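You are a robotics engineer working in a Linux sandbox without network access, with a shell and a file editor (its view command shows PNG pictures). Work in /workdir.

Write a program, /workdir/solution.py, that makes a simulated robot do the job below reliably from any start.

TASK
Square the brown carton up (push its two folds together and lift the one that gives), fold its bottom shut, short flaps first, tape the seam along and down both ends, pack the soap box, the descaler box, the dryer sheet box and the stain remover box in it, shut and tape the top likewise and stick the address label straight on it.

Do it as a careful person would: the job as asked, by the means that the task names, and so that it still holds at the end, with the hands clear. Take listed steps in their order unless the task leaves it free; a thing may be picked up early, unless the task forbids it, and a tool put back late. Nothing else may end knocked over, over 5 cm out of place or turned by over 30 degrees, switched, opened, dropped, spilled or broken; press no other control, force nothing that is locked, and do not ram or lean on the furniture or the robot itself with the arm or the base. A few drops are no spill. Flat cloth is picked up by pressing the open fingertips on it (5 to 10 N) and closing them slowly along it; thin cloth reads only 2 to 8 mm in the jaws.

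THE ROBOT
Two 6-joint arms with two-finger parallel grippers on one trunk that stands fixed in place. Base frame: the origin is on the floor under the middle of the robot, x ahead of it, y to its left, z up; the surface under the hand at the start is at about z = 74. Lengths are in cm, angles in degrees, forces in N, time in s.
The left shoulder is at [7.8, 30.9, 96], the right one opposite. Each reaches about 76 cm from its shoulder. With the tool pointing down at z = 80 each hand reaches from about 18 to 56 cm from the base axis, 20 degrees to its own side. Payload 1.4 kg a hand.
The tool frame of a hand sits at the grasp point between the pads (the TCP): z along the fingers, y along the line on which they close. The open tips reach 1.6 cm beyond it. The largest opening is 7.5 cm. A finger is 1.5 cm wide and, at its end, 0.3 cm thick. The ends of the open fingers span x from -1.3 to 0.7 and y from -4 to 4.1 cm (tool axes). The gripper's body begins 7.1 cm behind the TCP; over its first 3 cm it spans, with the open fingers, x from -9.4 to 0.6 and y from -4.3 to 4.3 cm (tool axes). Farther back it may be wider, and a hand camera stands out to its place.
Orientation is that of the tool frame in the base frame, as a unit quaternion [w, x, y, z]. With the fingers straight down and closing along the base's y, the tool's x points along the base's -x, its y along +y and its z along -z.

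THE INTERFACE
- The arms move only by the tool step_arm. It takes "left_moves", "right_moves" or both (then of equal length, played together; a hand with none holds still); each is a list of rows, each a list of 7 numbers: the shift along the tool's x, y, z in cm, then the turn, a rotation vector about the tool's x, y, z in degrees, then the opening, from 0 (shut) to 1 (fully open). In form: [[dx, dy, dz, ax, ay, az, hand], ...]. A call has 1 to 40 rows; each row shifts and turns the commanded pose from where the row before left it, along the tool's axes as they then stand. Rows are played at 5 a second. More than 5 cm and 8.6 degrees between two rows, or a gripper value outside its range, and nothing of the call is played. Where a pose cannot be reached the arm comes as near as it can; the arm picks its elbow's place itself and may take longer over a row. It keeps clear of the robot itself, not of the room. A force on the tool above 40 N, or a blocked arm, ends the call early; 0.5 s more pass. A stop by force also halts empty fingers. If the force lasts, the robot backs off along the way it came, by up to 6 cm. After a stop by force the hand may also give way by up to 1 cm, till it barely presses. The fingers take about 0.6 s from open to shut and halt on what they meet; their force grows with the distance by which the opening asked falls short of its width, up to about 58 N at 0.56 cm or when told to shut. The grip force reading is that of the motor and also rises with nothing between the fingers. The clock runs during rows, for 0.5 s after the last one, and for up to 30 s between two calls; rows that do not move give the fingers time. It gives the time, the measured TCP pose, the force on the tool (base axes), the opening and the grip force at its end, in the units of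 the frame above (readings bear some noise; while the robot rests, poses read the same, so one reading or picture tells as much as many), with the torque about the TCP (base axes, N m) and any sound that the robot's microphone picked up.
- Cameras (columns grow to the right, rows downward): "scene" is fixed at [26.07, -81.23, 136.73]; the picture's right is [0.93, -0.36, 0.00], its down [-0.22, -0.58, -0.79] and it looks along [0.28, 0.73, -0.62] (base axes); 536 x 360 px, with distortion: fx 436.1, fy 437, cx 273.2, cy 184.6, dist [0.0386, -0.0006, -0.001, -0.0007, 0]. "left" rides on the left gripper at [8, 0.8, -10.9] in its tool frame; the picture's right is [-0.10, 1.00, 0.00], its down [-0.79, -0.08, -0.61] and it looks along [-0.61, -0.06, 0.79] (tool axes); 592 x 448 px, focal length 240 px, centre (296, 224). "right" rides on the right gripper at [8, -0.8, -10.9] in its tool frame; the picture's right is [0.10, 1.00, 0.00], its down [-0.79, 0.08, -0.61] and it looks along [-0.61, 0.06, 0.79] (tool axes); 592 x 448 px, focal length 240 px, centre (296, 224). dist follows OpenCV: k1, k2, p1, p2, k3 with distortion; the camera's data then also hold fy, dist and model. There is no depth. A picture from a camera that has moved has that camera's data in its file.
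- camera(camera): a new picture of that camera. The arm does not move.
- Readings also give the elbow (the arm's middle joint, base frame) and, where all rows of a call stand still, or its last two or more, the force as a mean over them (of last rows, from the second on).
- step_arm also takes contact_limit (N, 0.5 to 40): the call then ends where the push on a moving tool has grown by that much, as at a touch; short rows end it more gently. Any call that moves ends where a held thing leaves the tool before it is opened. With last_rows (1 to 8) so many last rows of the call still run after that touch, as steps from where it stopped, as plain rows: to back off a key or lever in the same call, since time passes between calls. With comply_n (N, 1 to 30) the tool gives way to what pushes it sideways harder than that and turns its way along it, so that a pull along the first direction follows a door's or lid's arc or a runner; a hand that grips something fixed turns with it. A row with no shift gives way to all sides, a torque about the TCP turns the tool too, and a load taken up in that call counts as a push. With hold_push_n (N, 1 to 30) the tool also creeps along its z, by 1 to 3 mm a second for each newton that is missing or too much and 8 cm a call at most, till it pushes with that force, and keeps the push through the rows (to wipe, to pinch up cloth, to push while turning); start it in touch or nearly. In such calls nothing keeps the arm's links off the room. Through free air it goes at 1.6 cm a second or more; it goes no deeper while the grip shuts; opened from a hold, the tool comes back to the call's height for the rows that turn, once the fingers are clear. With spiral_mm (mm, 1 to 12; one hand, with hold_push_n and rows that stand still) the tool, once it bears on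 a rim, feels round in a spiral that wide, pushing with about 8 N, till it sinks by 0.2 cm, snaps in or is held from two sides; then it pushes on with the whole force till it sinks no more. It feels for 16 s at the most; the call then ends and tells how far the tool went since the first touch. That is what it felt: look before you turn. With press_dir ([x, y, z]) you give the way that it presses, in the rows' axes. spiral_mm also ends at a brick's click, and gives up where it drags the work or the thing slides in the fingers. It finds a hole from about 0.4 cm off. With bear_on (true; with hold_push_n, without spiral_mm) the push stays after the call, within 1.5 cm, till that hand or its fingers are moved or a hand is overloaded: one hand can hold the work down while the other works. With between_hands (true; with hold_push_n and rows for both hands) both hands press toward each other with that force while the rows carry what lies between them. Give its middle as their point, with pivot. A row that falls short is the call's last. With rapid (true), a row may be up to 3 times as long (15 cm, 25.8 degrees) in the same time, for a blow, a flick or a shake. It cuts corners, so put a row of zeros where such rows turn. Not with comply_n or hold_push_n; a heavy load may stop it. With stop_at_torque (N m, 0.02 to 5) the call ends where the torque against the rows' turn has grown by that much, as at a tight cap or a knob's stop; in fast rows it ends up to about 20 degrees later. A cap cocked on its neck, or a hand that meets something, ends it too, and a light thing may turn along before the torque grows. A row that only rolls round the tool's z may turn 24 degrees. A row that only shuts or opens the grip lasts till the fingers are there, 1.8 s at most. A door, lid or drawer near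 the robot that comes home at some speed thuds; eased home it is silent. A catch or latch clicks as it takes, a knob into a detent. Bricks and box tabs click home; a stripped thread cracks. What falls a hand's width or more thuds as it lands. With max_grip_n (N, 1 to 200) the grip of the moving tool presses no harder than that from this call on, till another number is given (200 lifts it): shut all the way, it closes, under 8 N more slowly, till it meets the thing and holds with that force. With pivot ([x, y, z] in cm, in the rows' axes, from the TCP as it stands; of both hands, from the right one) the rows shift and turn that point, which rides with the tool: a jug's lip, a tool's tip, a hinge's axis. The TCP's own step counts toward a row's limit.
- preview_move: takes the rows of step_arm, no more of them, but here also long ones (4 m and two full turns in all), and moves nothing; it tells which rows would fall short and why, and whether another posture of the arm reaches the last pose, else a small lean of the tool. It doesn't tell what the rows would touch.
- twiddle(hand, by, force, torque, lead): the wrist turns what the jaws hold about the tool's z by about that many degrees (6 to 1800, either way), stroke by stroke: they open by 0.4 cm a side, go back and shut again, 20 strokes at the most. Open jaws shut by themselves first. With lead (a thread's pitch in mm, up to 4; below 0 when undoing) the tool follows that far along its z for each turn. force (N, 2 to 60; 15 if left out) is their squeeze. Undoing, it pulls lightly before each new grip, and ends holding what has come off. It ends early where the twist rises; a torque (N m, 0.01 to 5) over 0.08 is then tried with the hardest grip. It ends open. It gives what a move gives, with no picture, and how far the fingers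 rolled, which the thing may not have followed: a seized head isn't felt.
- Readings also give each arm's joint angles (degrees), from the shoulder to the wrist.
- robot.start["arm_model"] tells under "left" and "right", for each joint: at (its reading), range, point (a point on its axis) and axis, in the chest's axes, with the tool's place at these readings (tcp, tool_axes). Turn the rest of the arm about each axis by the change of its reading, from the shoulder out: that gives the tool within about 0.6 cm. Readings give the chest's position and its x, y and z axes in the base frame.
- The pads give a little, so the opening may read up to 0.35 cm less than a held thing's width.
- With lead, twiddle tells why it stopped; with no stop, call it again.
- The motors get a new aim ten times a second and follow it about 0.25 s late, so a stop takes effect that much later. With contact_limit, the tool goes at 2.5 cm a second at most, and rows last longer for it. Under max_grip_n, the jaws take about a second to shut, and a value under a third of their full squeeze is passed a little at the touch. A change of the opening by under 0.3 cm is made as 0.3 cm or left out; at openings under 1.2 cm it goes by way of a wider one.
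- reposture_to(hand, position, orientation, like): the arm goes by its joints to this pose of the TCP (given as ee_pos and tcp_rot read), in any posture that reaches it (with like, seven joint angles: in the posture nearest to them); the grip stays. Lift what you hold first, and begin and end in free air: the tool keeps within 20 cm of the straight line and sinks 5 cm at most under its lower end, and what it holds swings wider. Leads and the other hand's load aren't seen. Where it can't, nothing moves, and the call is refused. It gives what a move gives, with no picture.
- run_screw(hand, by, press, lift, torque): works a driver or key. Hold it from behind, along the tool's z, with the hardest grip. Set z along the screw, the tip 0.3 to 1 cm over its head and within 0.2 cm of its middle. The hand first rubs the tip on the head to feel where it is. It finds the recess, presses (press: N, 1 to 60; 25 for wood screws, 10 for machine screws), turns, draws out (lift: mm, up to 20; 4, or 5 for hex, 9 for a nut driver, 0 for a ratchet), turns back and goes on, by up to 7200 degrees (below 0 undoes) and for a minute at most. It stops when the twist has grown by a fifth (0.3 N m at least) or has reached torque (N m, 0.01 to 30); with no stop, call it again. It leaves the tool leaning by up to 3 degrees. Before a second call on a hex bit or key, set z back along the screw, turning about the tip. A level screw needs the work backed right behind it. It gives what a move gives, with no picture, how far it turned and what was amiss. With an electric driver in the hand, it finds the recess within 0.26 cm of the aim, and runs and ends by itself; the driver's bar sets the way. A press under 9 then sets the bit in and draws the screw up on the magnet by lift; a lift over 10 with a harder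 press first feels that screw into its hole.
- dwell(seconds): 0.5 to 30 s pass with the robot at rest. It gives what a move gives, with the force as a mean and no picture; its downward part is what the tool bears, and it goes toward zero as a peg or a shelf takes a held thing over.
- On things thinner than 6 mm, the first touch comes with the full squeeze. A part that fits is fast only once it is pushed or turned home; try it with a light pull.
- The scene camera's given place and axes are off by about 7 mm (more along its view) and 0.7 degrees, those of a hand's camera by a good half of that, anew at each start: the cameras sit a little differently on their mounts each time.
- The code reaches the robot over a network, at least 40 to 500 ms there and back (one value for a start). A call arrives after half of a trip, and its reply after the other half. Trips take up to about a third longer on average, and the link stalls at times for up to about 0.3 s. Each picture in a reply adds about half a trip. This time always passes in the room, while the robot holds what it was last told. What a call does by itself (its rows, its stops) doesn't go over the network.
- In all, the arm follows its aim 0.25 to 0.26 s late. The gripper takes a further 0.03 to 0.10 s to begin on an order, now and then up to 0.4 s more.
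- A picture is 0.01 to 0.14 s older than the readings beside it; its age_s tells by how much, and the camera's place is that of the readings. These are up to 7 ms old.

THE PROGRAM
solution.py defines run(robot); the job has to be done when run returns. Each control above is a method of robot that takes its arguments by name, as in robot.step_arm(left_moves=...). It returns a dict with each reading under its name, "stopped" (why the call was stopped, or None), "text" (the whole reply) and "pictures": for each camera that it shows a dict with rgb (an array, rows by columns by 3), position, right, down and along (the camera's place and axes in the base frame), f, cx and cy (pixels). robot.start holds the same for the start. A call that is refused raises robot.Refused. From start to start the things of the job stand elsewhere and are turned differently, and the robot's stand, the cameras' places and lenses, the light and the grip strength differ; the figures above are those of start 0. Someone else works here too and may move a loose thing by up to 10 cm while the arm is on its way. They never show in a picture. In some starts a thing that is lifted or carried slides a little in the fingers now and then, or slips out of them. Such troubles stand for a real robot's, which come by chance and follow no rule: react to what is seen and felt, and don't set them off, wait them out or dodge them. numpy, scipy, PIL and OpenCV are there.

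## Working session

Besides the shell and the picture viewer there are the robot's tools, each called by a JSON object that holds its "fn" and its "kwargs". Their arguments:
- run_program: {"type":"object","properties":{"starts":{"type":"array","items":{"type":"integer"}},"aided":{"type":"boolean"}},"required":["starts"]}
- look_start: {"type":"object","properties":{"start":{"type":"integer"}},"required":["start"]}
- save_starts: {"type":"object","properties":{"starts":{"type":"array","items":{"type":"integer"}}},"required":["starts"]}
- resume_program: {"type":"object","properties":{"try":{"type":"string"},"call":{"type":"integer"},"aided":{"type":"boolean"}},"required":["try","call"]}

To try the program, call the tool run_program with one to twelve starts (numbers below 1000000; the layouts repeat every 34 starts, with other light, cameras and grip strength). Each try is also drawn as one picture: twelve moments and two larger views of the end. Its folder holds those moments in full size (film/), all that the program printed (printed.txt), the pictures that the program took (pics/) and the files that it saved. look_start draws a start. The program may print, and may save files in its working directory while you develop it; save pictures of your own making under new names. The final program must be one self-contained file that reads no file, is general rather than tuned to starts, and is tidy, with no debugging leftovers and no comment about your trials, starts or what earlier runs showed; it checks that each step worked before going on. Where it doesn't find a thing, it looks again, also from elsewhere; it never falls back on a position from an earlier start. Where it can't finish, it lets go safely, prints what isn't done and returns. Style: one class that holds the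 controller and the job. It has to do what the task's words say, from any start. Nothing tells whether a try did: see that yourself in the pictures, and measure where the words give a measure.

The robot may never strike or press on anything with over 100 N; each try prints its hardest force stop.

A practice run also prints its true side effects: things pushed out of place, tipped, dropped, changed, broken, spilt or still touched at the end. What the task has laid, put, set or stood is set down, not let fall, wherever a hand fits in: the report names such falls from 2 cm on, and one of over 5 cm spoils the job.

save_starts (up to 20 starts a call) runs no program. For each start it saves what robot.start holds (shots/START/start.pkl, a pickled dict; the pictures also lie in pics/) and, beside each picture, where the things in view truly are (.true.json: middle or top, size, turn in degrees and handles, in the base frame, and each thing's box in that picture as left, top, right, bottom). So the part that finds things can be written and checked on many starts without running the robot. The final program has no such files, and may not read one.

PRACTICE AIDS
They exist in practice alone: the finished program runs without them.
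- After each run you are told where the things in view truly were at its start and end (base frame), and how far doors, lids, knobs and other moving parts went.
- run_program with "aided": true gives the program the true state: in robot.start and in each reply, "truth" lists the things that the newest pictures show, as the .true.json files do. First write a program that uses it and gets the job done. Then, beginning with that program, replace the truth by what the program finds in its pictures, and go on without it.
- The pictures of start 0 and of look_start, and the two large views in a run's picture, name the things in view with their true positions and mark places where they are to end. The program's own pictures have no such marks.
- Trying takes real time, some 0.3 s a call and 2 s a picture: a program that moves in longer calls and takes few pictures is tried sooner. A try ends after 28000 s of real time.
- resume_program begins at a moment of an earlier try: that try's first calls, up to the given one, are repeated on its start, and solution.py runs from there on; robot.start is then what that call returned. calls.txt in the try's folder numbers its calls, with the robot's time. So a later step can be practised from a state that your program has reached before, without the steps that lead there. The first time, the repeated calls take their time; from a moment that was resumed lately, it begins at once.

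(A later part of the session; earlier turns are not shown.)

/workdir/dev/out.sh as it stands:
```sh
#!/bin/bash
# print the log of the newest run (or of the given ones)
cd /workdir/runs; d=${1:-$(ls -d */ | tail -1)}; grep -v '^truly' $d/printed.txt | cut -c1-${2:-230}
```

{"fn": "run_program", "kwargs": {"starts": [3,16,8], "aided": true}}

```text
start 3: the program ran to its end; ended at 125 s after 70 calls; force stops 0; side effects: parcel left bottom is still touched; picture: runs/071_start3/film.png
truly, at the start (base frame, cm): brown carton middle [42.4, -1.5, 74.2], turned -90.0 degrees; soap box middle [29.6, 16.2, 75.6], turned 169.0 degrees; brown carton inside top [37.9, -1.5, 81.8], turned -90.0 degrees; descaler box middle [44.7, 35.2, 76.1], turned 68.0 degrees; dryer sheet box middle [46.5, 22.9, 75.8], turned 116.0 degrees; stain remover box middle [57.9, 13.4, 75.8], turned -13.0 degrees; address label middle [56.9, 25.5, 81.5], turned -90.0 degrees; brown carton back bottom flap middle [33.5, -16.5, 75.1], turned to 0.0 degrees (shut 90.0, open 0.0); brown carton front bottom flap middle [33.5, -1.5, 74.2], turned to 0.0 degrees (shut 90.0, open 0.0); brown carton left bottom flap middle [33.9, 1.5, 74.8], turned to 0.0 degrees (shut 90.0, open 0.0); brown carton right bottom flap middle [33.9, -19.5, 74.4], turned to -0.0 degrees (shut 90.0, open 0.0); brown carton back wall middle [42.4, -16.5, 75.1], turned to 178.0 degrees (shut 90.0, open 0.0); brown carton left wall middle [42.4, 1.5, 74.8], turned to 2.0 degrees (shut 90.0, open 0.0); brown carton right wall middle [42.4, -19.5, 74.4], turned to 2.0 degrees (shut 90.0, open 0.0); brown carton back top flap middle [51.3, -16.5, 75.1], turned to 0.0 degrees (shut 90.0, open 0.0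); brown carton front top flap middle [51.3, -1.5, 74.2], turned to 0.0 degrees (shut 90.0, open 0.0)
truly, at the end (base frame, cm): brown carton middle [31.5, -13.9, 86.6], turned -99.0 degrees; soap box middle [29.6, 16.3, 75.6], turned 170.0 degrees; brown carton inside top [39.1, -15.1, 91.1], turned -99.0 degrees; descaler box middle [44.7, 35.2, 76.1], turned 68.0 degrees; dryer sheet box middle [46.5, 22.9, 75.8], turned 116.0 degrees; stain remover box middle [57.9, 13.4, 75.8], turned -13.0 degrees; address label middle [56.9, 25.5, 81.5], turned -90.0 degrees; brown carton back bottom flap middle [46.6, -17.0, 95.5], turned to -0.3 degrees (shut 90.0, open 0.0); brown carton left bottom flap middle [40.7, -5.5, 95.1], turned to 9.5 degrees (shut 90.0, open 0.0); brown carton right bottom flap middle [37.4, -26.0, 95.1], turned to 0.0 degrees (shut 90.0, open 0.0); brown carton back wall middle [46.6, -17.0, 86.6], turned to 92.5 degrees (shut 90.0, open 0.0); brown carton left wall middle [40.8, -4.9, 86.6], turned to 87.5 degrees (shut 90.0, open 0.0); brown carton right wall middle [37.4, -26.0, 86.6], turned to 87.5 degrees (shut 90.0, open 0.0); brown carton front bottom flap middle [31.6, -13.9, 95.5], turned to 0.2 degrees (shut 90.0, open 0.0); brown carton left top flap middle [40.8, -5.0, 78.2], turned to 1.1 degrees (shut 90.0, open 0.0); brown carton back top flap middle [46.6, -17.0, 77.8], turned to -0.5 degrees (shut 90.0, open 0.0)
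truly, parts that move: brown carton back bottom flap turns from 90 (shut) to 0 (open) degrees: 0 at the start, -3.6 to 0.1 on the way, -0.3 at the end; brown carton front bottom flap turns from 90 (shut) to 0 (open) degrees: 0 at the start, 0 to 0.2 on the way, 0.2 at the end; brown carton left bottom flap turns from 90 (shut) to 0 (open) degrees: 0 at the start, -0.1 to 22.4 on the way, 9.5 at the end; brown carton right bottom flap turns from 90 (shut) to 0 (open) degrees: -0 at the start, -0 to -0 on the way, 0 at the end; brown carton back wall turns from 90 (shut) to 0 (open) degrees: 178 at the start, 45 to 178 on the way, 92.5 at the end; brown carton left wall turns from 90 (shut) to 0 (open) degrees: 2 at the start, 2 to 135 on the way, 87.5 at the end; brown carton right wall turns from 90 (shut) to 0 (open) degrees: 2 at the start, 2 to 135 on the way, 87.5 at the end; brown carton back top flap turns from 90 (shut) to 0 (open) degrees: 0 at the start, -0.9 to 1.6 on the way, -0.5 at the end
 uz0 w-90 sk2 lB10 
       fold t21 a14 r5.5 f3.7
#56 fold:793/fold_flaps:835 L[45.1 -4.5 96.7] e2.2 F5 g0.00 R[ 46.  -18.7  95.2] e1.2 F4 g0.27 C[ 38.6 -13.4  86.6] y85 uz-0 w-90 sk2 lB14 
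       fold t24 a18 r5.4 f4.9
#57 fold:793/fold_flaps:835 L[44.5 -5.2 96.6] e2.2 F6 g0.00 R[ 46.1 -18.7  95.2] e1.5 F5 g0.27 C[ 38.7 -14.9  86.6] y85 uz-0 w-90 sk-10 lB18 
       fold t28 a27 r5.5 f5.2
#58 fold:793/fold_flaps:835 L[44.4 -5.1 95.7] e3.1 F8 g0.00 R[ 46.1 -18.7  95.2] e1.5 F5 g0.27 C[ 38.7 -14.9  86.6] y85 uz0 w-90 sk-10 lB18 
       fold t37 a30 r4.6 f6.6
#59 fold:793/fold_flaps:835 L[44.3 -5.6 95.5] e3.7 F12 g0.00 R[ 46.2 -19.1  95.1] e2.4 F7 g0.27 C[ 38.8 -15.3  86.6] y84 uz-0 w-90 sk-11 lB18 
       fold t40 a32 r4.5 f8.3
#60 fold:793/fold_flaps:835 L[44.1 -5.2 93.7] e5.2 F13 g0.00 R[ 46.2 -19.   95.2] e3.0 F9 g0.27 C[ 38.9 -15.5  86.6] y84 uz-0 w-90 sk-12 lB18 
       fold t50 a48 r2.8 f8.8
#61 fold:793/fold_flaps:835 L[43.7 -5.7 92.5] e5.0 F11 g0.00 R[ 46.2 -19.6  95.1] e3.1 F10 g0.28 C[ 39.  -16.2  86.6] y83 uz-0 w-90 sk-14 bB-3 lB20 
       fold t66 a71 r1.9 f7.8
#62 fold:793/fold_flaps:835 L[44.  -5.7 92.3] e5.6 F18 g0.00 R[ 46.3 -19.7  95.1] e2.2 F9 g0.29 C[ 39.  -16.2  86.6] y83 uz0 w-90 sk-14 bB-3 lB21 
       fold t89 a76 r1.7 f10.2
#63 fold:810/fold_flaps:835 L[43.8 -6.1 93.5] e5.2 F10 g0.00 R[ 46.3 -19.7  95.1] e2.2 F9 g0.29 C[ 39.  -16.2  86.6] y83 uz0 w-90 sk-14 bB-3 lB21 
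#64 fold:793/fold_flaps:835 L[43.7 -5.6 92. ] e6.0 F19 g0.00 R[ 46.3 -19.7  95.1] e2.4 F11 g0.29 C[ 38.9 -16.2  86.6] y82 uz0 w-90 sk-14 bB-3 lB22 
       fold t94 a86 r1.5 f10.0
#65 fold:810/fold_flaps:835 L[43.7 -5.7 92.4] e5.8 F12 g0.00 R[ 46.2 -19.7  95.1] e2.4 F12 g0.29 C[ 39.  -16.3  86.6] y83 uz0 w-90 sk-14 bB-3 lB22 
#66 fold:793/fold_flaps:835 L[43.6 -5.5 91.6] e6.5 F19 g0.00 R[ 46.2 -19.8  95.1] e2.4 F10 g0.32 C[ 38.8 -16.2  86.6] y83 uz0 w-90 sk-14 bB-4 lB22 
       fold t104 a106 r1.2 f7.5
#67 fold:793/fold_flaps:835 L[43.8 -5.2 91.1] e7.9 F22 g0.00 R[ 46.1 -19.7  95.2] e1.8 F11 g0.32 C[ 38.8 -16.1  86.7] y82 uz-0 w-90 sk-14 bB-4 lB22 
       fold t124 a134 r1.0 f5.5
#68 fold_flaps:837 L[40.3  1.6 97.7] e0.8 F2 g0.00 R[ 45.8 -19.3  95.3] e0.6 F1 g0.27 C[ 38.4 -14.9  86.9] y85 uz1 w-90 sk-8 lB10 
#69 fold_flaps:840 L[48.1 -5.4 96.5] e1.9 F5 g4.49 C[ 38.6 -14.5  86.8] y84 uz1 w-90 sk-2 lB18 
#70 fold_flaps:841 L[47.3 -6.4 96.3] e0.7 F1 g0.00 R[ 46.2 -19.3  95.2] e0.5 F1 g3.77 C[ 39.1 -15.4  86.6] y81 uz0 w-90 sk2 lB10 
FAILED fold_flaps the far flap was missed

start 16: the program ran to its end; ended at 120 s after 61 calls; force stops 0; side effects: parcel left bottom is still touched; parcel back bottom is still touched; picture: runs/071_start16/film.png
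truly, at the start (base frame, cm): brown carton middle [44.5, -6.7, 74.2], turned -117.0 degrees; soap box middle [42.7, 13.0, 75.6], turned 82.0 degrees; brown carton inside top [40.5, -4.7, 81.8], turned -117.0 degrees; descaler box middle [38.8, 26.7, 76.1], turned 29.0 degrees; dryer sheet box middle [59.0, 9.3, 75.8], turned 103.0 degrees; stain remover box middle [63.9, -8.3, 75.8], turned -77.0 degrees; address label middle [50.2, 27.6, 81.5], turned -104.0 degrees; label feeder middle [52.7, 27.0, 77.7], turned -104.0 degrees; brown carton left bottom flap middle [38.3, -0.2, 74.8], turned to 0.0 degrees (shut 90.0, open 0.0); brown carton front bottom flap middle [36.6, -2.7, 74.2], turned to 0.0 degrees (shut 90.0, open 0.0); brown carton right wall middle [36.3, -22.8, 74.4], turned to 2.0 degrees (shut 90.0, open 0.0); red tape gun middle [51.0, -44.9, 76.9], turned 24.0 degrees; brown carton right top flap middle [43.9, -26.6, 74.4], turned to -0.0 degrees (shut 90.0, open 0.0); brown carton right bottom flap middle [28.8, -18.9, 74.4], turned to -0.0 degrees (shut 90.0, open 0.0); brown carton left wall middle [45.9, -4.0, 74.8], turned to 2.0 degrees (shut 90.0, open 0.0); brown carton back wall middle [37.7, -20.1, 75.1], turned to 178.0 degrees (shut 90.0, open 0.0)
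truly, at the end (base frame, cm): brown carton middle [32.9, -9.9, 87.3], turned -92.0 degrees; soap box middle [43.2, 14.0, 75.6], turned 80.0 degrees; brown carton inside top [40.4, -10.4, 91.9], turned -92.0 degrees; descaler box middle [38.8, 26.7, 76.1], turned 29.0 degrees; dryer sheet box middle [59.0, 9.3, 75.8], turned 103.0 degrees; stain remover box middle [63.9, -8.3, 75.8], turned -77.0 degrees; address label middle [50.2, 27.6, 81.5], turned -104.0 degrees; brown carton left bottom flap middle [40.0, -3.0, 96.4], turned to 3.5 degrees (shut 90.0, open 0.0); brown carton back bottom flap middle [46.4, -16.4, 96.1], turned to 5.8 degrees (shut 90.0, open 0.0); brown carton right bottom flap middle [39.3, -24.1, 95.0], turned to -0.0 degrees (shut 90.0, open 0.0); brown carton left wall middle [40.4, -2.2, 88.0], turned to 68.5 degrees (shut 90.0, open 0.0); brown carton back wall middle [47.0, -15.8, 87.3], turned to 111.5 degrees (shut 90.0, open 0.0); brown carton right wall middle [39.5, -23.5, 86.5], turned to 68.5 degrees (shut 90.0, open 0.0); brown carton front bottom flap middle [32.7, -10.5, 96.1], turned to 0.8 degrees (shut 90.0, open 0.0); brown carton left top flap middle [40.6, -1.6, 79.5], turned to -0.7 degrees (shut 90.0, open 0.0); brown carton right top flap middle [39.8, -22.9, 78.1], turned to 0.0 degrees (shut 90.0, open 0.0)
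truly, parts that move: brown carton left bottom flap turns from 90 (shut) to 0 (open) degrees: 0 at the start, -0.1 to 3.5 on the way, 3.5 at the end; brown carton front bottom flap turns from 90 (shut) to 0 (open) degrees: 0 at the start, 0 to 0.8 on the way, 0.8 at the end; brown carton right wall turns from 90 (shut) to 0 (open) degrees: 2 at the start, 2 to 135 on the way, 68.5 at the end; brown carton right top flap turns from 90 (shut) to 0 (open) degrees: -0 at the start, -0 to -0 on the way, 0 at the end; brown carton right bottom flap turns from 90 (shut) to 0 (open) degrees: -0 at the start, -0 to -0 on the way, -0 at the end; brown carton left wall turns from 90 (shut) to 0 (open) degrees: 2 at the start, 2 to 130.4 on the way, 68.5 at the end; brown carton back wall turns from 90 (shut) to 0 (open) degrees: 178 at the start, 45 to 178 on the way, 111.5 at the end; brown carton back bottom flap turns from 90 (shut) to 0 (open) degrees: 0 at the start, -4.5 to 5.8 on the way, 5.8 at the end
el:477/stand_up:750 R[ 30.8 -26.4  90. ] e0.1 F2 g7.50 C[ 46.1 -16.8  81.2] y90 uz0 w0 sk24  
#44 stand_up:751 R[ 38.5 -24.8  86.3] e0.4 F2 g7.50 C[ 46.1 -16.8  81.2] y90 uz0 w-0 sk24  
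#45 stand_up:752 R[ 53.2 -25.   99. ] e0.2 F2 g0.68 C[ 55.2 -16.9  87.3] y99 uz0 w-37 sk17 bB-3 
#46 grip:406/stand_up:753 R[ 53.6 -25.   99.5] e0.5 F1 g0.26 C[ 55.7 -16.7  87.9] y95 uz3 w-38 sk16 bB-4 
#47 stand_up:759 R[ 46.8 -22.1  96.8] e1.0 F2 g0.26 C[ 40.6 -13.1  87.4] y88 uz5 w-88 sk21 bB3 
#48 stand_up:761 R[ 46.8 -22.1  96.8] e1.9 F8 g0.26 C[ 40.7 -13.1  87.4] y87 uz5 w-88 sk20 bB4 
#49 travel:477/go_and_look:527/stand_up:762 L[ 30.5   7.1 100.9] e0.2 F3 g7.50 C[ 40.7 -13.1  87.4] y87 uz5 w-88 sk20 bB4 
   saw carton off [ 1.7 -0.1  1. ] yaw 1.4 skew 24.0->20.4 FIT err [-0.6 -0.7 -0.   0.7] [0.8 1.5] q0.86 [0.7 0.6 1.8 0.8]
CKPT fold_flaps call 51
== fold_flaps
#52 travel:477/fold_flaps:833 L[44.5  2.1 99.1] e0.3 F2 g0.00 C[ 40.7 -13.   87.4] y87 uz5 w-88 sk20 bB4 
#53 fold_flaps:834 L[45.8 -4.2 98.3] e0.3 F2 g0.00 C[ 40.7 -13.   87.4] y87 uz5 w-88 sk20 bB4 
#54 fold:793/fold_flaps:835 L[46.2 -5.9 98.6] e1.2 F3 g0.00 R[ 46.8 -22.   96.7] e2.5 F9 g0.26 C[ 40.7 -13.   87.4] y87 uz5 w-88 sk20 bB4 lB3 
       fold t10 a7 r6.4 f3.2
#55 fold:793/fold_flaps:835 L[46.7 -6.2 98. ] e1.7 F3 g0.00 R[ 46.6 -21.9  96.7] e2.8 F9 g0.26 C[ 40.4 -13.   87.4] y88 uz5 w-88 sk21 bB4 lB3 
       fold t17 a11 r5.8 f4.4
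#56 fold:793/fold_flaps:835 L[46.9 -6.4 97.8] e2.5 F6 g0.00 R[ 46.4 -21.9  96.7] e3.3 F11 g0.28 C[ 40.4 -13.   87.4] y88 uz5 w-88 sk21 bB5 lB4 
       fold t21 a13 r5.7 f6.1
#57 fold:793/fold_flaps:835 L[46.9 -6.4 97.8] e3.5 F8 g0.00 R[ 46.4 -21.8  96.7] e3.9 F13 g0.28 C[ 40.3 -13.   87.4] y88 uz4 w-88 sk21 bB5 lB4 
       fold t23 a14 r5.8 f7.9
#58 fold:793/fold_flaps:835 L[46.7 -6.3 97.7] e4.3 F10 g0.00 R[ 46.2 -21.6  96.7] e4.4 F10 g0.28 C[ 40.2 -12.9  87.3] y88 uz4 w-88 sk21 bB5 lB4 
       fold t24 a16 r5.7 f9.6
#59 fold:793/fold_flaps:835 L[46.6 -6.4 97.6] e5.2 F12 g0.00 R[ 46.1 -21.6  96.7] e5.0 F13 g0.28 C[ 40.2 -12.9  87.3] y88 uz4 w-88 sk21 bB6 lB4 
       fold t26 a17 r5.6 f11.4
#60 fold:793/fold_flaps:835 L[46.5 -6.4 97.5] e6.0 F14 g0.00 R[ 46.  -21.5  96.7] e5.5 F15 g0.28 C[ 40.  -12.9  87.3] y88 uz4 w-88 sk21 bB6 lB4 
       fold t27 a18 r5.5 f12.0
#61 fold:793/fold_flaps:835 L[46.4 -6.4 97.5] e6.5 F15 g0.00 R[ 45.9 -21.5  96.6] e5.6 F15 g0.28 C[ 39.9 -12.9  87.3] y88 uz4 w-88 sk21 bB6 lB4 
       fold t28 a18 r5.5 f12.0
FAILED fold_flaps the left flap stuck

start 8: the program ran to its end; ended at 53 s after 29 calls; force stops 0; side effects: none; picture: runs/071_start8/film.png
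truly, at the start (base frame, cm): brown carton middle [42.9, -9.0, 74.2], turned -62.0 degrees; soap box middle [52.6, 30.5, 75.6], turned 129.0 degrees; brown carton inside top [39.0, -11.1, 81.8], turned -62.0 degrees; descaler box middle [39.1, 27.6, 76.1], turned -132.0 degrees; dryer sheet box middle [44.3, 13.9, 75.8], turned -144.0 degrees; stain remover box middle [62.4, -6.6, 75.8], turned 93.0 degrees; address label middle [66.0, 19.8, 81.5], turned -112.0 degrees; pump housing middle [42.5, 51.0, 77.2], turned -90.0 degrees; brown carton back bottom flap middle [42.1, -26.4, 75.1], turned to 0.0 degrees (shut 90.0, open 0.0); brown carton right bottom flap middle [43.9, -28.8, 74.4], turned to -0.0 degrees (shut 90.0, open 0.0); red tape gun middle [55.4, -46.5, 76.9], turned 22.0 degrees; pump gasket middle [49.9, 71.0, 81.3], turned -90.0 degrees; scrap tray middle [54.4, 52.0, 75.2], turned -90.0 degrees; brown carton back wall middle [50.0, -22.2, 75.1], turned to 178.0 degrees (shut 90.0, open 0.0); brown carton front bottom flap middle [35.1, -13.1, 74.2], turned to 0.0 degrees (shut 90.0, open 0.0); brown carton left bottom flap middle [34.0, -10.3, 74.8], turned to 0.0 degrees (shut 90.0, open 0.0)
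truly, at the end (base frame, cm): brown carton middle [41.1, -2.1, 74.2], turned -71.0 degrees; soap box middle [52.6, 30.5, 75.6], turned 129.0 degrees; brown carton inside top [36.9, -3.5, 81.8], turned -71.0 degrees; descaler box middle [39.1, 27.6, 76.1], turned -132.0 degrees; dryer sheet box middle [44.3, 14.0, 75.8], turned -145.0 degrees; stain remover box middle [62.4, -6.6, 75.8], turned 93.0 degrees; address label middle [66.0, 19.8, 81.5], turned -112.0 degrees; brown carton back bottom flap middle [37.7, -19.1, 75.1], turned to 0.0 degrees (shut 90.0, open 0.0); brown carton left bottom flap middle [32.1, -2.0, 74.8], turned to 0.0 degrees (shut 90.0, open 0.0); brown carton left wall middle [40.2, 0.8, 74.8], turned to 2.0 degrees (shut 90.0, open 0.0); brown carton front bottom flap middle [32.8, -5.0, 74.2], turned to 0.0 degrees (shut 90.0, open 0.0); brown carton right wall middle [47.0, -19.1, 74.4], turned to 2.0 degrees (shut 90.0, open 0.0); brown carton back wall middle [46.1, -16.2, 75.1], turned to 178.0 degrees (shut 90.0, open 0.0); brown carton left top flap middle [48.2, 3.6, 74.8], turned to 0.0 degrees (shut 90.0, open 0.0); brown carton front top flap middle [49.5, 0.9, 74.2], turned to 0.0 degrees (shut 90.0, open 0.0); brown carton right top flap middle [55.1, -16.3, 74.4], turned to -0.0 degrees (shut 90.0, open 0.0)
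truly, parts that move: brown carton back bottom flap turns from 90 (shut) to 0 (open) degrees: 0 at the start, 0 to 0 on the way, 0 at the end; brown carton right bottom flap turns from 90 (shut) to 0 (open) degrees: -0 at the start, -0 to -0 on the way, -0 at the end; brown carton back wall turns from 90 (shut) to 0 (open) degrees: 178 at the start, 178 to 178 on the way, 178 at the end; brown carton front bottom flap turns from 90 (shut) to 0 (open) degrees: 0 at the start, 0 to 0 on the way, 0 at the end; brown carton left bottom flap turns from 90 (shut) to 0 (open) degrees: 0 at the start, 0 to 0 on the way, 0 at the end; brown carton left wall turns from 90 (shut) to 0 (open) degrees: 2 at the start, 2 to 2 on the way, 2 at the end; brown carton left top flap turns from 90 (shut) to 0 (open) degrees: 0 at the start, 0 to 0 on the way, 0 at the end; brown carton front top flap turns from 90 (shut) to 0 (open) degrees: 0 at the start, 0 to 0 on the way, 0 at the end
6] y118 uz0 w0 sk88  
#6 travel:477/look_round:554 L[ 29.1  27.9 102. ] e0.2 F2 g7.51 C[ 46.4 -15.6  74.6] y118 uz-0 w0 sk88  
#7 travel:477/look_round:554 R[ 29. -18. 102.] e0.0 F1 g7.51 C[ 46.5 -15.6  74.7] y118 uz0 w0 sk88  
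   edge 30.0 spot [ 42. -21.] gun [ 47.3 -51.5  76.9] 22 flat [ 46.4 -15.6  74.5] 118
CKPT clear_space call 10
== clear_space
CKPT square_up call 10
== square_up
#11 travel:477/open_tube:681/square_up:643 L[36.   0.9 80.1] e0.1 F2 g0.00 C[ 46.5 -15.6  74.7] y118 uz-0 w-0 sk88  
#12 travel:477/open_tube:682/square_up:643 R[ 55.6 -34.   79.8] e0.2 F4 g1.42 C[ 46.5 -15.6  74.7] y118 uz-0 w-0 sk88  
#15 both:679/open_tube:689/square_up:643 L[35.1  1.8 73.2] e0.3 F2 g0.00 R[ 55.2 -33.7  75. ] e1.9 F5 g1.39 C[ 46.4 -15.6  74.6] y118 uz0 w-1 sk88  
#16 both:679/open_tube:690/square_up:643 L[36.9 -0.4 74.3] e0.2 F1 g0.00 R[ 54.7 -32.8  75. ] e2.6 F6 g1.42 C[ 46.4 -15.6  74.6] y118 uz1 w0 sk88  
#17 both:679/open_tube:704/square_up:643 L[43.9 -9.1 86.9] e0.6 F1 g0.00 R[ 44.1 -20.1  78.6] e0.2 F0 g1.42 C[43.6 -9.1 74.6] y109 uz0 w0 sk88  
#18 both:679/open_tube:704/square_up:643 L[43.9 -9.1 86.9] e0.6 F1 g0.00 R[ 43.9 -20.   80.3] e0.4 F2 g1.42 C[43.6 -9.1 74.6] y109 uz0 w0 sk88  
#19 both:679/open_tube:704/square_up:643 L[40.9 -5.3 79.8] e0.4 F1 g0.00 R[ 47.3 -23.8  82.3] e0.5 F1 g1.42 C[43.6 -9.2 74.6] y109 uz0 w-0 sk88  
#20 both:679/open_tube:710/square_up:643 L[36.9 -0.6 74.1] e1.2 F1 g0.00 R[ 44.1 -13.4  86.9] e0.1 F3 g1.42 C[43.6 -9.2 74.6] y109 uz0 w-0 sk88  
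#21 open_tube:713/square_up:643 L[30.3 12.  86. ] e0.2 F2 g0.00 C[43.6 -9.1 74.6] y109 uz0 w0 sk88  
#22 both:679/open_tube:714/square_up:643 R[ 42.1 -10.8  82.6] e0.3 F1 g1.42 C[43.6 -9.1 74.6] y109 uz0 w0 sk88  
#23 both:679/open_tube:715/square_up:643 R[ 51.1 -26.   87.4] e0.1 F2 g1.42 C[43.6 -9.1 74.6] y109 uz0 w0 sk88  
#24 open_tube:717/square_up:643 R[ 52.9 -29.5  92.5] e0.2 F6 g1.42 C[43.6 -9.1 74.6] y109 uz1 w0 sk88  
#25 travel:477/go_and_look:527/open_tube:718/square_up:643 L[ 33.    9.6 100.9] e0.2 F1 g7.51 C[43.6 -9.1 74.7] y109 uz1 w-0 sk88  
#26 travel:477/go_and_look:527/open_tube:718/square_up:643 R[ 33.5 -29.3 101. ] e0.2 F2 g7.45 C[43.6 -9.2 74.6] y109 uz0 w-0 sk88  
   saw carton off [ 0.2  0.7 -7.1] yaw -8.9 skew 10.0->87.6 FIT err [  1.2  -3.7  -1.8 -44.7] [-0.2  0.5] q0.16 [0.8 1.2 1.7 4.4]
CKPT bring_to_work_spot call 29
== bring_to_work_spot
   chose carry right cost inf base []
FAILED bring_to_work_spot the right hand cannot reach the side of the carton
```

```bash
cd /workdir; dev/out.sh 071_start3 200 | sed -n 8,75p; echo; dev/out.sh 071_start16 200 | sed -n 8,52p
```

```text
CKPT clear_space call 10
== clear_space
CKPT square_up call 10
== square_up
#11 travel:477/open_tube:681/square_up:643 L[42.4 10.6 80.1] e0.1 F0 g0.00 C[42.4 -9.  74.6] y90 uz0 w0 sk88  
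#12 travel:477/open_tube:682/square_up:643 R[ 42.5 -29.5  79.7] e0.2 F1 g1.46 C[42.4 -9.  74.6] y90 uz1 w0 sk88  
#15 both:679/open_tube:689/square_up:643 L[42.3 10.7 74.4] e1.2 F6 g0.00 R[ 42.7 -29.8  75. ] e1.4 F6 g1.41 C[42.4 -9.  74.6] y90 uz1 w0 sk88  
#16 both:679/open_tube:690/square_up:643 L[42.5  9.6 74.5] e1.4 F6 g0.00 R[ 42.1 -27.3  74.4] e0.5 F1 g1.46 C[42.5 -8.5 74.6] y89 uz1 w-0 sk88  
#17 both:679/open_tube:704/square_up:643 L[42.3  8.7 74.8] e9.6 F23 g0.00 R[ 41.9 -26.2  75. ] e10.4 F24 g1.25 C[42.4 -8.4 74.8] y89 uz1 w-1 sk86  
#18 both:679/open_tube:704/square_up:643 L[42.3  8.7 74.8] e9.6 F22 g0.00 R[ 41.8 -25.9  77.5] e10.0 F24 g1.25 C[42.4 -8.2 76.1] y89 uz0 w-0 sk76  
#19 both:679/open_tube:704/square_up:643 L[42.4  9.1 74.6] e4.6 F12 g0.00 R[ 41.9 -24.3  82.2] e4.9 F12 g1.37 C[42.4 -7.2 78.5] y89 uz1 w-0 sk56  
#20 both:679/open_tube:710/square_up:643 L[42.6  9.8 74.5] e1.2 F3 g0.00 R[41.4 -7.6 86.2] e2.4 F6 g1.41 C[41.6 -1.2 81.6] y84 uz7 w0 sk-45  
#21 open_tube:713/square_up:643 L[42.1 23.  85.7] e0.4 F1 g0.00 C[41.5  1.3 80.6] y85 uz-0 w-0 sk-34  
#22 both:679/open_tube:714/square_up:643 R[42.7 -2.2 84.6] e2.9 F9 g1.46 C[42.1  4.  79.6] y86 uz-0 w0 sk-45  
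#23 both:679/open_tube:715/square_up:643 R[ 42.5 -19.8  87. ] e0.3 F2 g1.46 C[41.7 -1.4 81.9] y86 uz0 w0 sk2  
#24 open_tube:717/square_up:643 R[ 42.5 -23.8  91.4] e0.6 F1 g1.46 C[41.7 -1.4 81.9] y86 uz0 w0 sk2  
#25 travel:477/go_and_look:527/open_tube:718/square_up:643 L[ 30.3  16.1 100.9] e0.2 F1 g7.50 C[41.7 -1.4 81.9] y86 uz0 w0 sk2  
#26 travel:477/go_and_look:527/open_tube:718/square_up:643 R[ 35.5 -23.4 101. ] e0.1 F0 g7.50 C[41.7 -1.4 81.9] y86 uz0 w0 sk2  
   saw carton off [-0.7  1.1  0.1] yaw -3.9 skew 10.0->1.5 FIT err [ 0.2  0.  -0.   0.6] [ 1.  -0.7] q0.94 [0.3 0.3 0.6 0.6]
CKPT bring_to_work_spot call 29
== bring_to_work_spot
#30 travel:477/carry:1066/bring_to_work_spot:731 L[42.7 14.4 79.7] e0.4 F4 g0.00 C[41.7 -1.4 81.9] y86 uz0 w0 sk2  
#31 travel:477/carry:1066/bring_to_work_spot:731 R[ 40.9 -16.9  79.6] e0.5 F2 g0.00 C[41.7 -1.4 81.8] y86 uz0 w-0 sk2  
#32 go:1049/carry:1067/bring_to_work_spot:731 L[42.7  9.7 76. ] e0.4 F1 g0.00 R[ 41.2 -12.   76. ] e0.4 F1 g0.00 C[41.8 -0.9 81.9] y87 uz-0 w0 sk-1  
#33 go:1049/carry:1069/bring_to_work_spot:731 L[42.6  9.6 75.9] e1.3 F3 g0.00 R[ 41.3 -11.9  76. ] e1.4 F4 g0.00 C[41.8 -0.9 81.9] y88 uz-0 w0 sk-2  
#34 go:1049/carry:1069/bring_to_work_spot:731 L[43.6  4.9 76. ] e1.5 F5 g0.00 R[ 42.5 -16.5  75.8] e1.2 F4 g0.00 C[43.  -5.5 81.9] y88 uz0 w-0 sk-2  
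#35 go:1049/carry:1069/bring_to_work_spot:731 L[44.9 -0.1 76. ] e1.7 F6 g0.00 R[ 44.  -21.6  75.7] e1.3 F5 g0.00 C[ 44.4 -10.5  81.8] y88 uz-0 w0 sk-3  
#36 go:1049/carry:1069/bring_to_work_spot:731 L[46.3 -4.9 75.9] e2.0 F5 g0.00 R[ 45.9 -26.4  75.7] e1.4 F3 g0.00 C[ 46.1 -15.2  81.8] y90 uz-0 w-0 sk-3  
#37 go:1049/carry:1070/bring_to_work_spot:731 L[46.  -0.6 79. ] e0.3 F1 g0.00 R[ 45.8 -31.1  79. ] e0.5 F2 g0.00 C[ 46.1 -15.8  81.8] y90 uz0 w-0 sk2  
#38 travel:477/go_and_look:527/bring_to_work_spot:733 L[ 36.6   3.6 100.9] e0.3 F2 g7.50 C[ 46.1 -15.8  81.8] y90 uz0 w-0 sk2  
#39 travel:477/go_and_look:527/bring_to_work_spot:733 R[ 33.3 -34.3 101.2] e0.4 F3 g7.50 C[ 46.1 -15.8  81.9] y90 uz0 w0 sk2  
   saw carton off [ 0.1  0.4 -0. ] yaw -0.3 skew 1.5->1.5 FIT err [ 0.1 -0.   0.1  0.1] [ 1.3 -1.2] q0.94 [0.3 0.3 0.6 0.6]
CKPT stand_up call 42
== stand_up
#43 travel:477/stand_up:750 R[ 30.9 -22.4  91.5] e0.2 F1 g7.50 C[ 46.1 -15.8  81.9] y90 uz0 w0 sk2  
#44 stand_up:751 R[ 38.6 -20.8  87.8] e0.3 F1 g7.50 C[ 46.1 -15.8  81.9] y90 uz0 w-0 sk2  
#45 stand_up:752 R[ 54.1 -21.   99.8] e0.3 F2 g0.69 C[ 54.9 -15.9  88.1] y90 uz-0 w-42 sk3  
#46 grip:406/stand_up:753 R[ 54.1 -21.1  99.9] e0.2 F2 g0.27 C[ 54.8 -15.9  88.2] y89 uz0 w-43 sk3 bB-3 ft3 
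#47 stand_up:759 R[ 46.1 -18.9  96.4] e0.3 F5 g0.27 C[ 38.9 -13.3  87.5] y86 uz-1 w-88 sk3  
#48 stand_up:761 R[ 46.2 -18.7  95.3] e0.2 F3 g0.27 C[ 38.9 -13.1  86.7] y85 uz-0 w-90 sk3  
#49 travel:477/go_and_look:527/stand_up:762 L[ 30.7   7.2 100.9] e0.1 F2 g7.50 C[ 38.9 -13.1  86.7] y85 uz-1 w-90 sk3  
   saw carton off [-0.1 -0.1  0.3] yaw -0.7 skew 1.5->2.9 FIT err [-0.1 -0.3 -1.3  0.6] [0.  0.6] q0.94 [0.5 0.4 0.6 0.7]
CKPT fold_flaps call 51
== fold_flaps
#52 travel:477/fold_flaps:833 L[44.1  4.5 98.2] e0.5 F2 g0.00 C[ 38.9 -13.1  86.7] y85 uz-0 w-90 sk3  
#53 fold_flaps:834 L[44.9 -2.8 97.5] e0.3 F1 g0.00 C[ 38.9 -13.1  86.7] y85 uz-0 w-90 sk3  
#54 fold:793/fold_flaps:835 L[45.2 -3.7 97.7] e1.3 F3 g0.00 R[ 46.1 -18.4  95.1] e0.7 F3 g0.27 C[ 38.8 -13.   86.6] y85 uz-0 w-90 sk2 lB8 
       fold t10 a11 r6.2 f2.3
#55 fold:793/fold_flaps:835 L[45.2 -4.2 96.9] e1.6 F4 g0.00 R[ 46.  -18.7  95.1] e0.7 F3 g0.27 C[ 38.7 -13.3  86.6] y85 uz0 w-90 sk2 lB10 
       fold t21 a14 r5.5 f3.7
#56 fold:793/fold_flaps:835 L[45.1 -4.5 96.7] e2.2 F5 g0.00 R[ 46.  -18.7  95.2] e1.2 F4 g0.27 C[ 38.6 -13.4  86.6] y85 uz-0 w-90 sk2 lB14 
       fold t24 a18 r5.4 f4.9
#57 fold:793/fold_flaps:835 L[44.5 -5.2 96.6] e2.2 F6 g0.00 R[ 46.1 -18.7  95.2] e1.5 F5 g0.27 C[ 38.7 -14.9  86.6] y85 uz-0 w-90 sk-10 lB18 
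       fold t28 a27 r5.5 f5.2
#58 fold:793/fold_flaps:835 L[44.4 -5.1 95.7] e3.1 F8 g0.00 R[ 46.1 -18.7  95.2] e1.5 F5 g0.27 C[ 38.7 -14.9  86.6] y85 uz0 w-90 sk-10 lB18 
       fold t37 a30 r4.6 f6.6
#59 fold:793/fold_flaps:835 L[44.3 -5.6 95.5] e3.7 F12 g0.00 R[ 46.2 -19.1  95.1] e2.4 F7 g0.27 C[ 38.8 -15.3  86.6] y84 uz-0 w-90 sk-11 lB18 
       fold t40 a32 r4.5 f8.3
#60 fold:793/fold_flaps:835 L[44.1 -5.2 93.7] e5.2 F13 g0.00 R[ 46.2 -19.   95.2] e3.0 F9 g0.27 C[ 38.9 -15.5  86.6] y84 uz-0 w-90 sk-12 lB18 
       fold t50 a48 r2.8 f8.8
#61 fold:793/fold_flaps:835 L[43.7 -5.7 92.5] e5.0 F11 g0.00 R[ 46.2 -19.6  95.1] e3.1 F10 g0.28 C[ 39.  -16.2  86.6] y83 uz-0 w-90 sk-14 bB-3 lB20 
       fold t66 a71 r1.9 f7.8
#62 fold:793/fold_flaps:835 L[44.  -5.7 92.3] e5.6 F18 g0.00 R[ 46.3 -19.7  95.1] e2.2 F9 g0.29 C[ 39.  -16.2  86.6] y83 uz0 w-90 sk-14 bB-3 lB21 
       fold t89 a76 r1.7 f10.2
#63 fold:810/fold_flaps:835 L[43.8 -6.1 93.5] e5.2 F10 g0.00 R[ 46.3 -19.7  95.1] e2.2 F9 g0.29 C[ 39.  -16.2  86.6] y83 uz0 w-90 sk-14 bB-3 lB21 
#64 fold:793/fold_flaps:835 L[43.7 -5.6 92. ] e6.0 F19 g0.00 R[ 46.3 -19.7  95.1] e2.4 F11 g0.29 C[ 38.9 -16.2  86.6] y82 uz0 w-90 sk-14 bB-3 lB22 
       fold t94 a86 r1.5 f10.0
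#65 fold:810/fold_flaps:835 L[43.7 -5.7 92.4] e5.8 F12 g0.00 R[ 46.2 -19.7  95.1] e2.4 F12 g0.29 C[ 39.  -16.3  86.6] y83 uz0 w-90 sk-14 bB-3 lB22 

CKPT clear_space call 10
== clear_space
CKPT square_up call 10
== square_up
#11 travel:477/open_tube:681/square_up:643 L[50.2  4.1 80.1] e0.2 F1 g0.00 C[ 41.1 -13.4  74.7] y63 uz-0 w-0 sk88  
#12 travel:477/open_tube:682/square_up:643 R[ 31.7 -31.8  79.6] e0.0 F1 g1.44 C[ 41.1 -13.4  74.7] y63 uz-0 w-0 sk88  
#15 both:679/open_tube:689/square_up:643 L[49.8  4.3 74. ] e1.2 F5 g0.00 R[ 31.6 -32.1  74.5] e0.5 F6 g1.44 C[ 41.1 -13.4  74.6] y63 uz1 w-0 sk88  
#16 both:679/open_tube:690/square_up:643 L[49.1  2.6 74.1] e1.4 F4 g0.00 R[ 32.7 -29.9  74.5] e0.2 F1 g1.44 C[ 41.2 -13.1  74.6] y63 uz1 w-0 sk88  
#17 both:679/open_tube:704/square_up:643 L[48.7  1.8 74.3] e12.1 F23 g0.00 R[ 33.2 -29.3  75. ] e8.6 F25 g1.26 C[ 41.3 -13.   74.7] y64 uz1 w-0 sk87  
#18 both:679/open_tube:704/square_up:643 L[48.7  1.8 74.3] e12.1 F23 g0.00 R[ 33.3 -29.   77.4] e8.2 F23 g1.28 C[ 41.3 -12.9  75.9] y64 uz1 w-0 sk78  
#19 both:679/open_tube:704/square_up:643 L[49.   2.2 74.2] e6.3 F13 g0.00 R[ 34.2 -27.4  82.3] e3.9 F13 g1.36 C[ 41.8 -11.9  78.5] y64 uz0 w-0 sk57  
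#20 both:679/open_tube:710/square_up:643 L[49.2  2.8 74. ] e1.3 F4 g0.00 R[ 41.7 -11.2  86.7] e1.3 F5 g1.42 C[44.6 -5.  81.5] y61 uz5 w1 sk-40  
#21 open_tube:713/square_up:643 L[45.  20.4 85.7] e0.3 F2 g0.00 C[44.8 -4.3 80.6] y63 uz-0 w0 sk-34  
#22 both:679/open_tube:714/square_up:643 R[44.7 -7.3 84.8] e3.1 F10 g1.44 C[46.5 -1.5 79.7] y65 uz-0 w-0 sk-45 lB3 
#23 both:679/open_tube:715/square_up:643 R[ 36.7 -23.1  87.3] e0.7 F1 g1.44 C[42.7 -9.5 81. ] y65 uz0 w0 sk28  
#24 open_tube:717/square_up:643 R[ 34.7 -26.6  92. ] e0.4 F2 g1.44 C[42.7 -9.5 81. ] y65 uz0 w-0 sk28  
#25 travel:477/go_and_look:527/open_tube:718/square_up:643 L[ 33.1  11.5 101. ] e0.2 F3 g7.44 C[42.7 -9.5 81. ] y65 uz0 w-0 sk28  
#26 travel:477/go_and_look:527/open_tube:718/square_up:643 R[ 34.8 -27.6 100.7] e0.3 F2 g7.48 C[42.7 -9.5 81. ] y65 uz0 w0 sk28  
   saw carton off [-1.4 -1.9 -0.7] yaw 1.8 skew 10.0->27.9 FIT err [ 0.1 -0.1  0.   0.7] [ 0.4 -2.2] q0.91 [0.3 0.3 0.7 0.4]
CKPT bring_to_work_spot call 29
== bring_to_work_spot
#30 travel:477/carry:1066/bring_to_work_spot:731 L[50.8  7.7 79.6] e0.3 F2 g0.00 C[42.7 -9.5 81. ] y65 uz0 w0 sk28  
#31 travel:477/carry:1066/bring_to_work_spot:731 R[ 37.6 -20.5  79.3] e0.3 F3 g0.00 C[42.7 -9.5 81. ] y65 uz0 w-0 sk28  
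#32 go:1049/carry:1067/bring_to_work_spot:731 L[49.2  4.2 75.9] e1.5 F4 g0.00 R[ 40.3 -16.4  76.7] e0.8 F4 g0.00 C[43.4 -7.4 81.2] y68 uz0 w-0 sk23  
#33 go:1049/carry:1069/bring_to_work_spot:731 L[49.1  3.9 76. ] e2.9 F6 g0.00 R[ 40.5 -16.1  76.8] e1.2 F8 g0.00 C[43.4 -7.4 81.3] y68 uz0 w0 sk22  
#34 go:1049/carry:1069/bring_to_work_spot:731 L[48.5  1.7 76. ] e3.3 F8 g0.00 R[ 42.3 -19.3  76.8] e2.0 F5 g0.00 C[ 44.2 -10.1  81.3] y74 uz0 w0 sk22  
#35 go:1049/carry:1069/bring_to_work_spot:731 L[47.7 -1.1 76.2] e3.5 F8 g0.00 R[ 44.4 -22.6  76.8] e3.0 F8 g0.00 C[ 45.1 -13.4  81.3] y82 uz0 w0 sk22  
#36 go:1049/carry:1069/bring_to_work_spot:731 L[46.9 -4.  76.2] e3.8 F10 g0.00 R[ 46.2 -25.8  76.9] e3.2 F8 g0.00 C[ 45.9 -16.5  81.2] y89 uz0 w-0 sk23  
#37 go:1049/carry:1070/bring_to_work_spot:731 L[46.  -0.8 79.1] e0.3 F2 g0.00 R[ 45.7 -31.1  79.1] e0.4 F3 g0.00 C[ 46.  -16.8  81.2] y90 uz0 w0 sk24  
#38 travel:477/go_and_look:527/bring_to_work_spot:733 L[ 37.4   0.6 101. ] e0.3 F1 g7.50 C[ 46.1 -16.8  81.2] y90 uz0 w-0 sk24  
#39 travel:477/go_and_look:527/bring_to_work_spot:733 R[ 35.6 -31.9 100.9] e0.1 F2 g7.50 C[ 46.1 -16.8  81.2] y90 uz0 w0 sk24  
   saw carton off [0.1 2.8 0.2] yaw -0.3 skew 27.9->24.0 FIT err [0.  0.1 0.4 0.7] [ 0.3 -0.2] q0.93 [0.4 0.3 0.7 0.5]
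CKPT stand_up call 42
== stand_up
#43 travel:477/stand_up:750 R[ 30.8 -26.4  90. ] e0.1 F2 g7.50 C[ 46.1 -16.8  81.2] y90 uz0 w0 sk24  
#44 stand_up:751 R[ 38.5 -24.8  86.3] e0.4 F2 g7.50 C[ 46.1 -16.8  81.2] y90 uz0 w-0 sk24  
#45 stand_up:752 R[ 53.2 -25.   99. ] e0.2 F2 g0.68 C[ 55.2 -16.9  87.3] y99 uz0 w-37 sk17 bB-3 
#46 grip:406/stand_up:753 R[ 53.6 -25.   99.5] e0.5 F1 g0.26 C[ 55.7 -16.7  87.9] y95 uz3 w-38 sk16 bB-4 
#47 stand_up:759 R[ 46.8 -22.1  96.8] e1.0 F2 g0.26 C[ 40.6 -13.1  87.4] y88 uz5 w-88 sk21 bB3 
#48 stand_up:761 R[ 46.8 -22.1  96.8] e1.9 F8 g0.26 C[ 40.7 -13.1  87.4] y87 uz5 w-88 sk20 bB4 
#49 travel:477/go_and_look:527/stand_up:762 L[ 30.5   7.1 100.9] e0.2 F3 g7.50 C[ 40.7 -13.1  87.4] y87 uz5 w-88 sk20 bB4 
   saw carton off [ 1.7 -0.1  1. ] yaw 1.4 skew 24.0->20.4 FIT err [-0.6 -0.7 -0.   0.7] [0.8 1.5] q0.86 [0.7 0.6 1.8 0.8]
CKPT fold_flaps call 51
== fold_flaps
#52 travel:477/fold_flaps:833 L[44.5  2.1 99.1] e0.3 F2 g0.00 C[ 40.7 -13.   87.4] y87 uz5 w-88 sk20 bB4 
```

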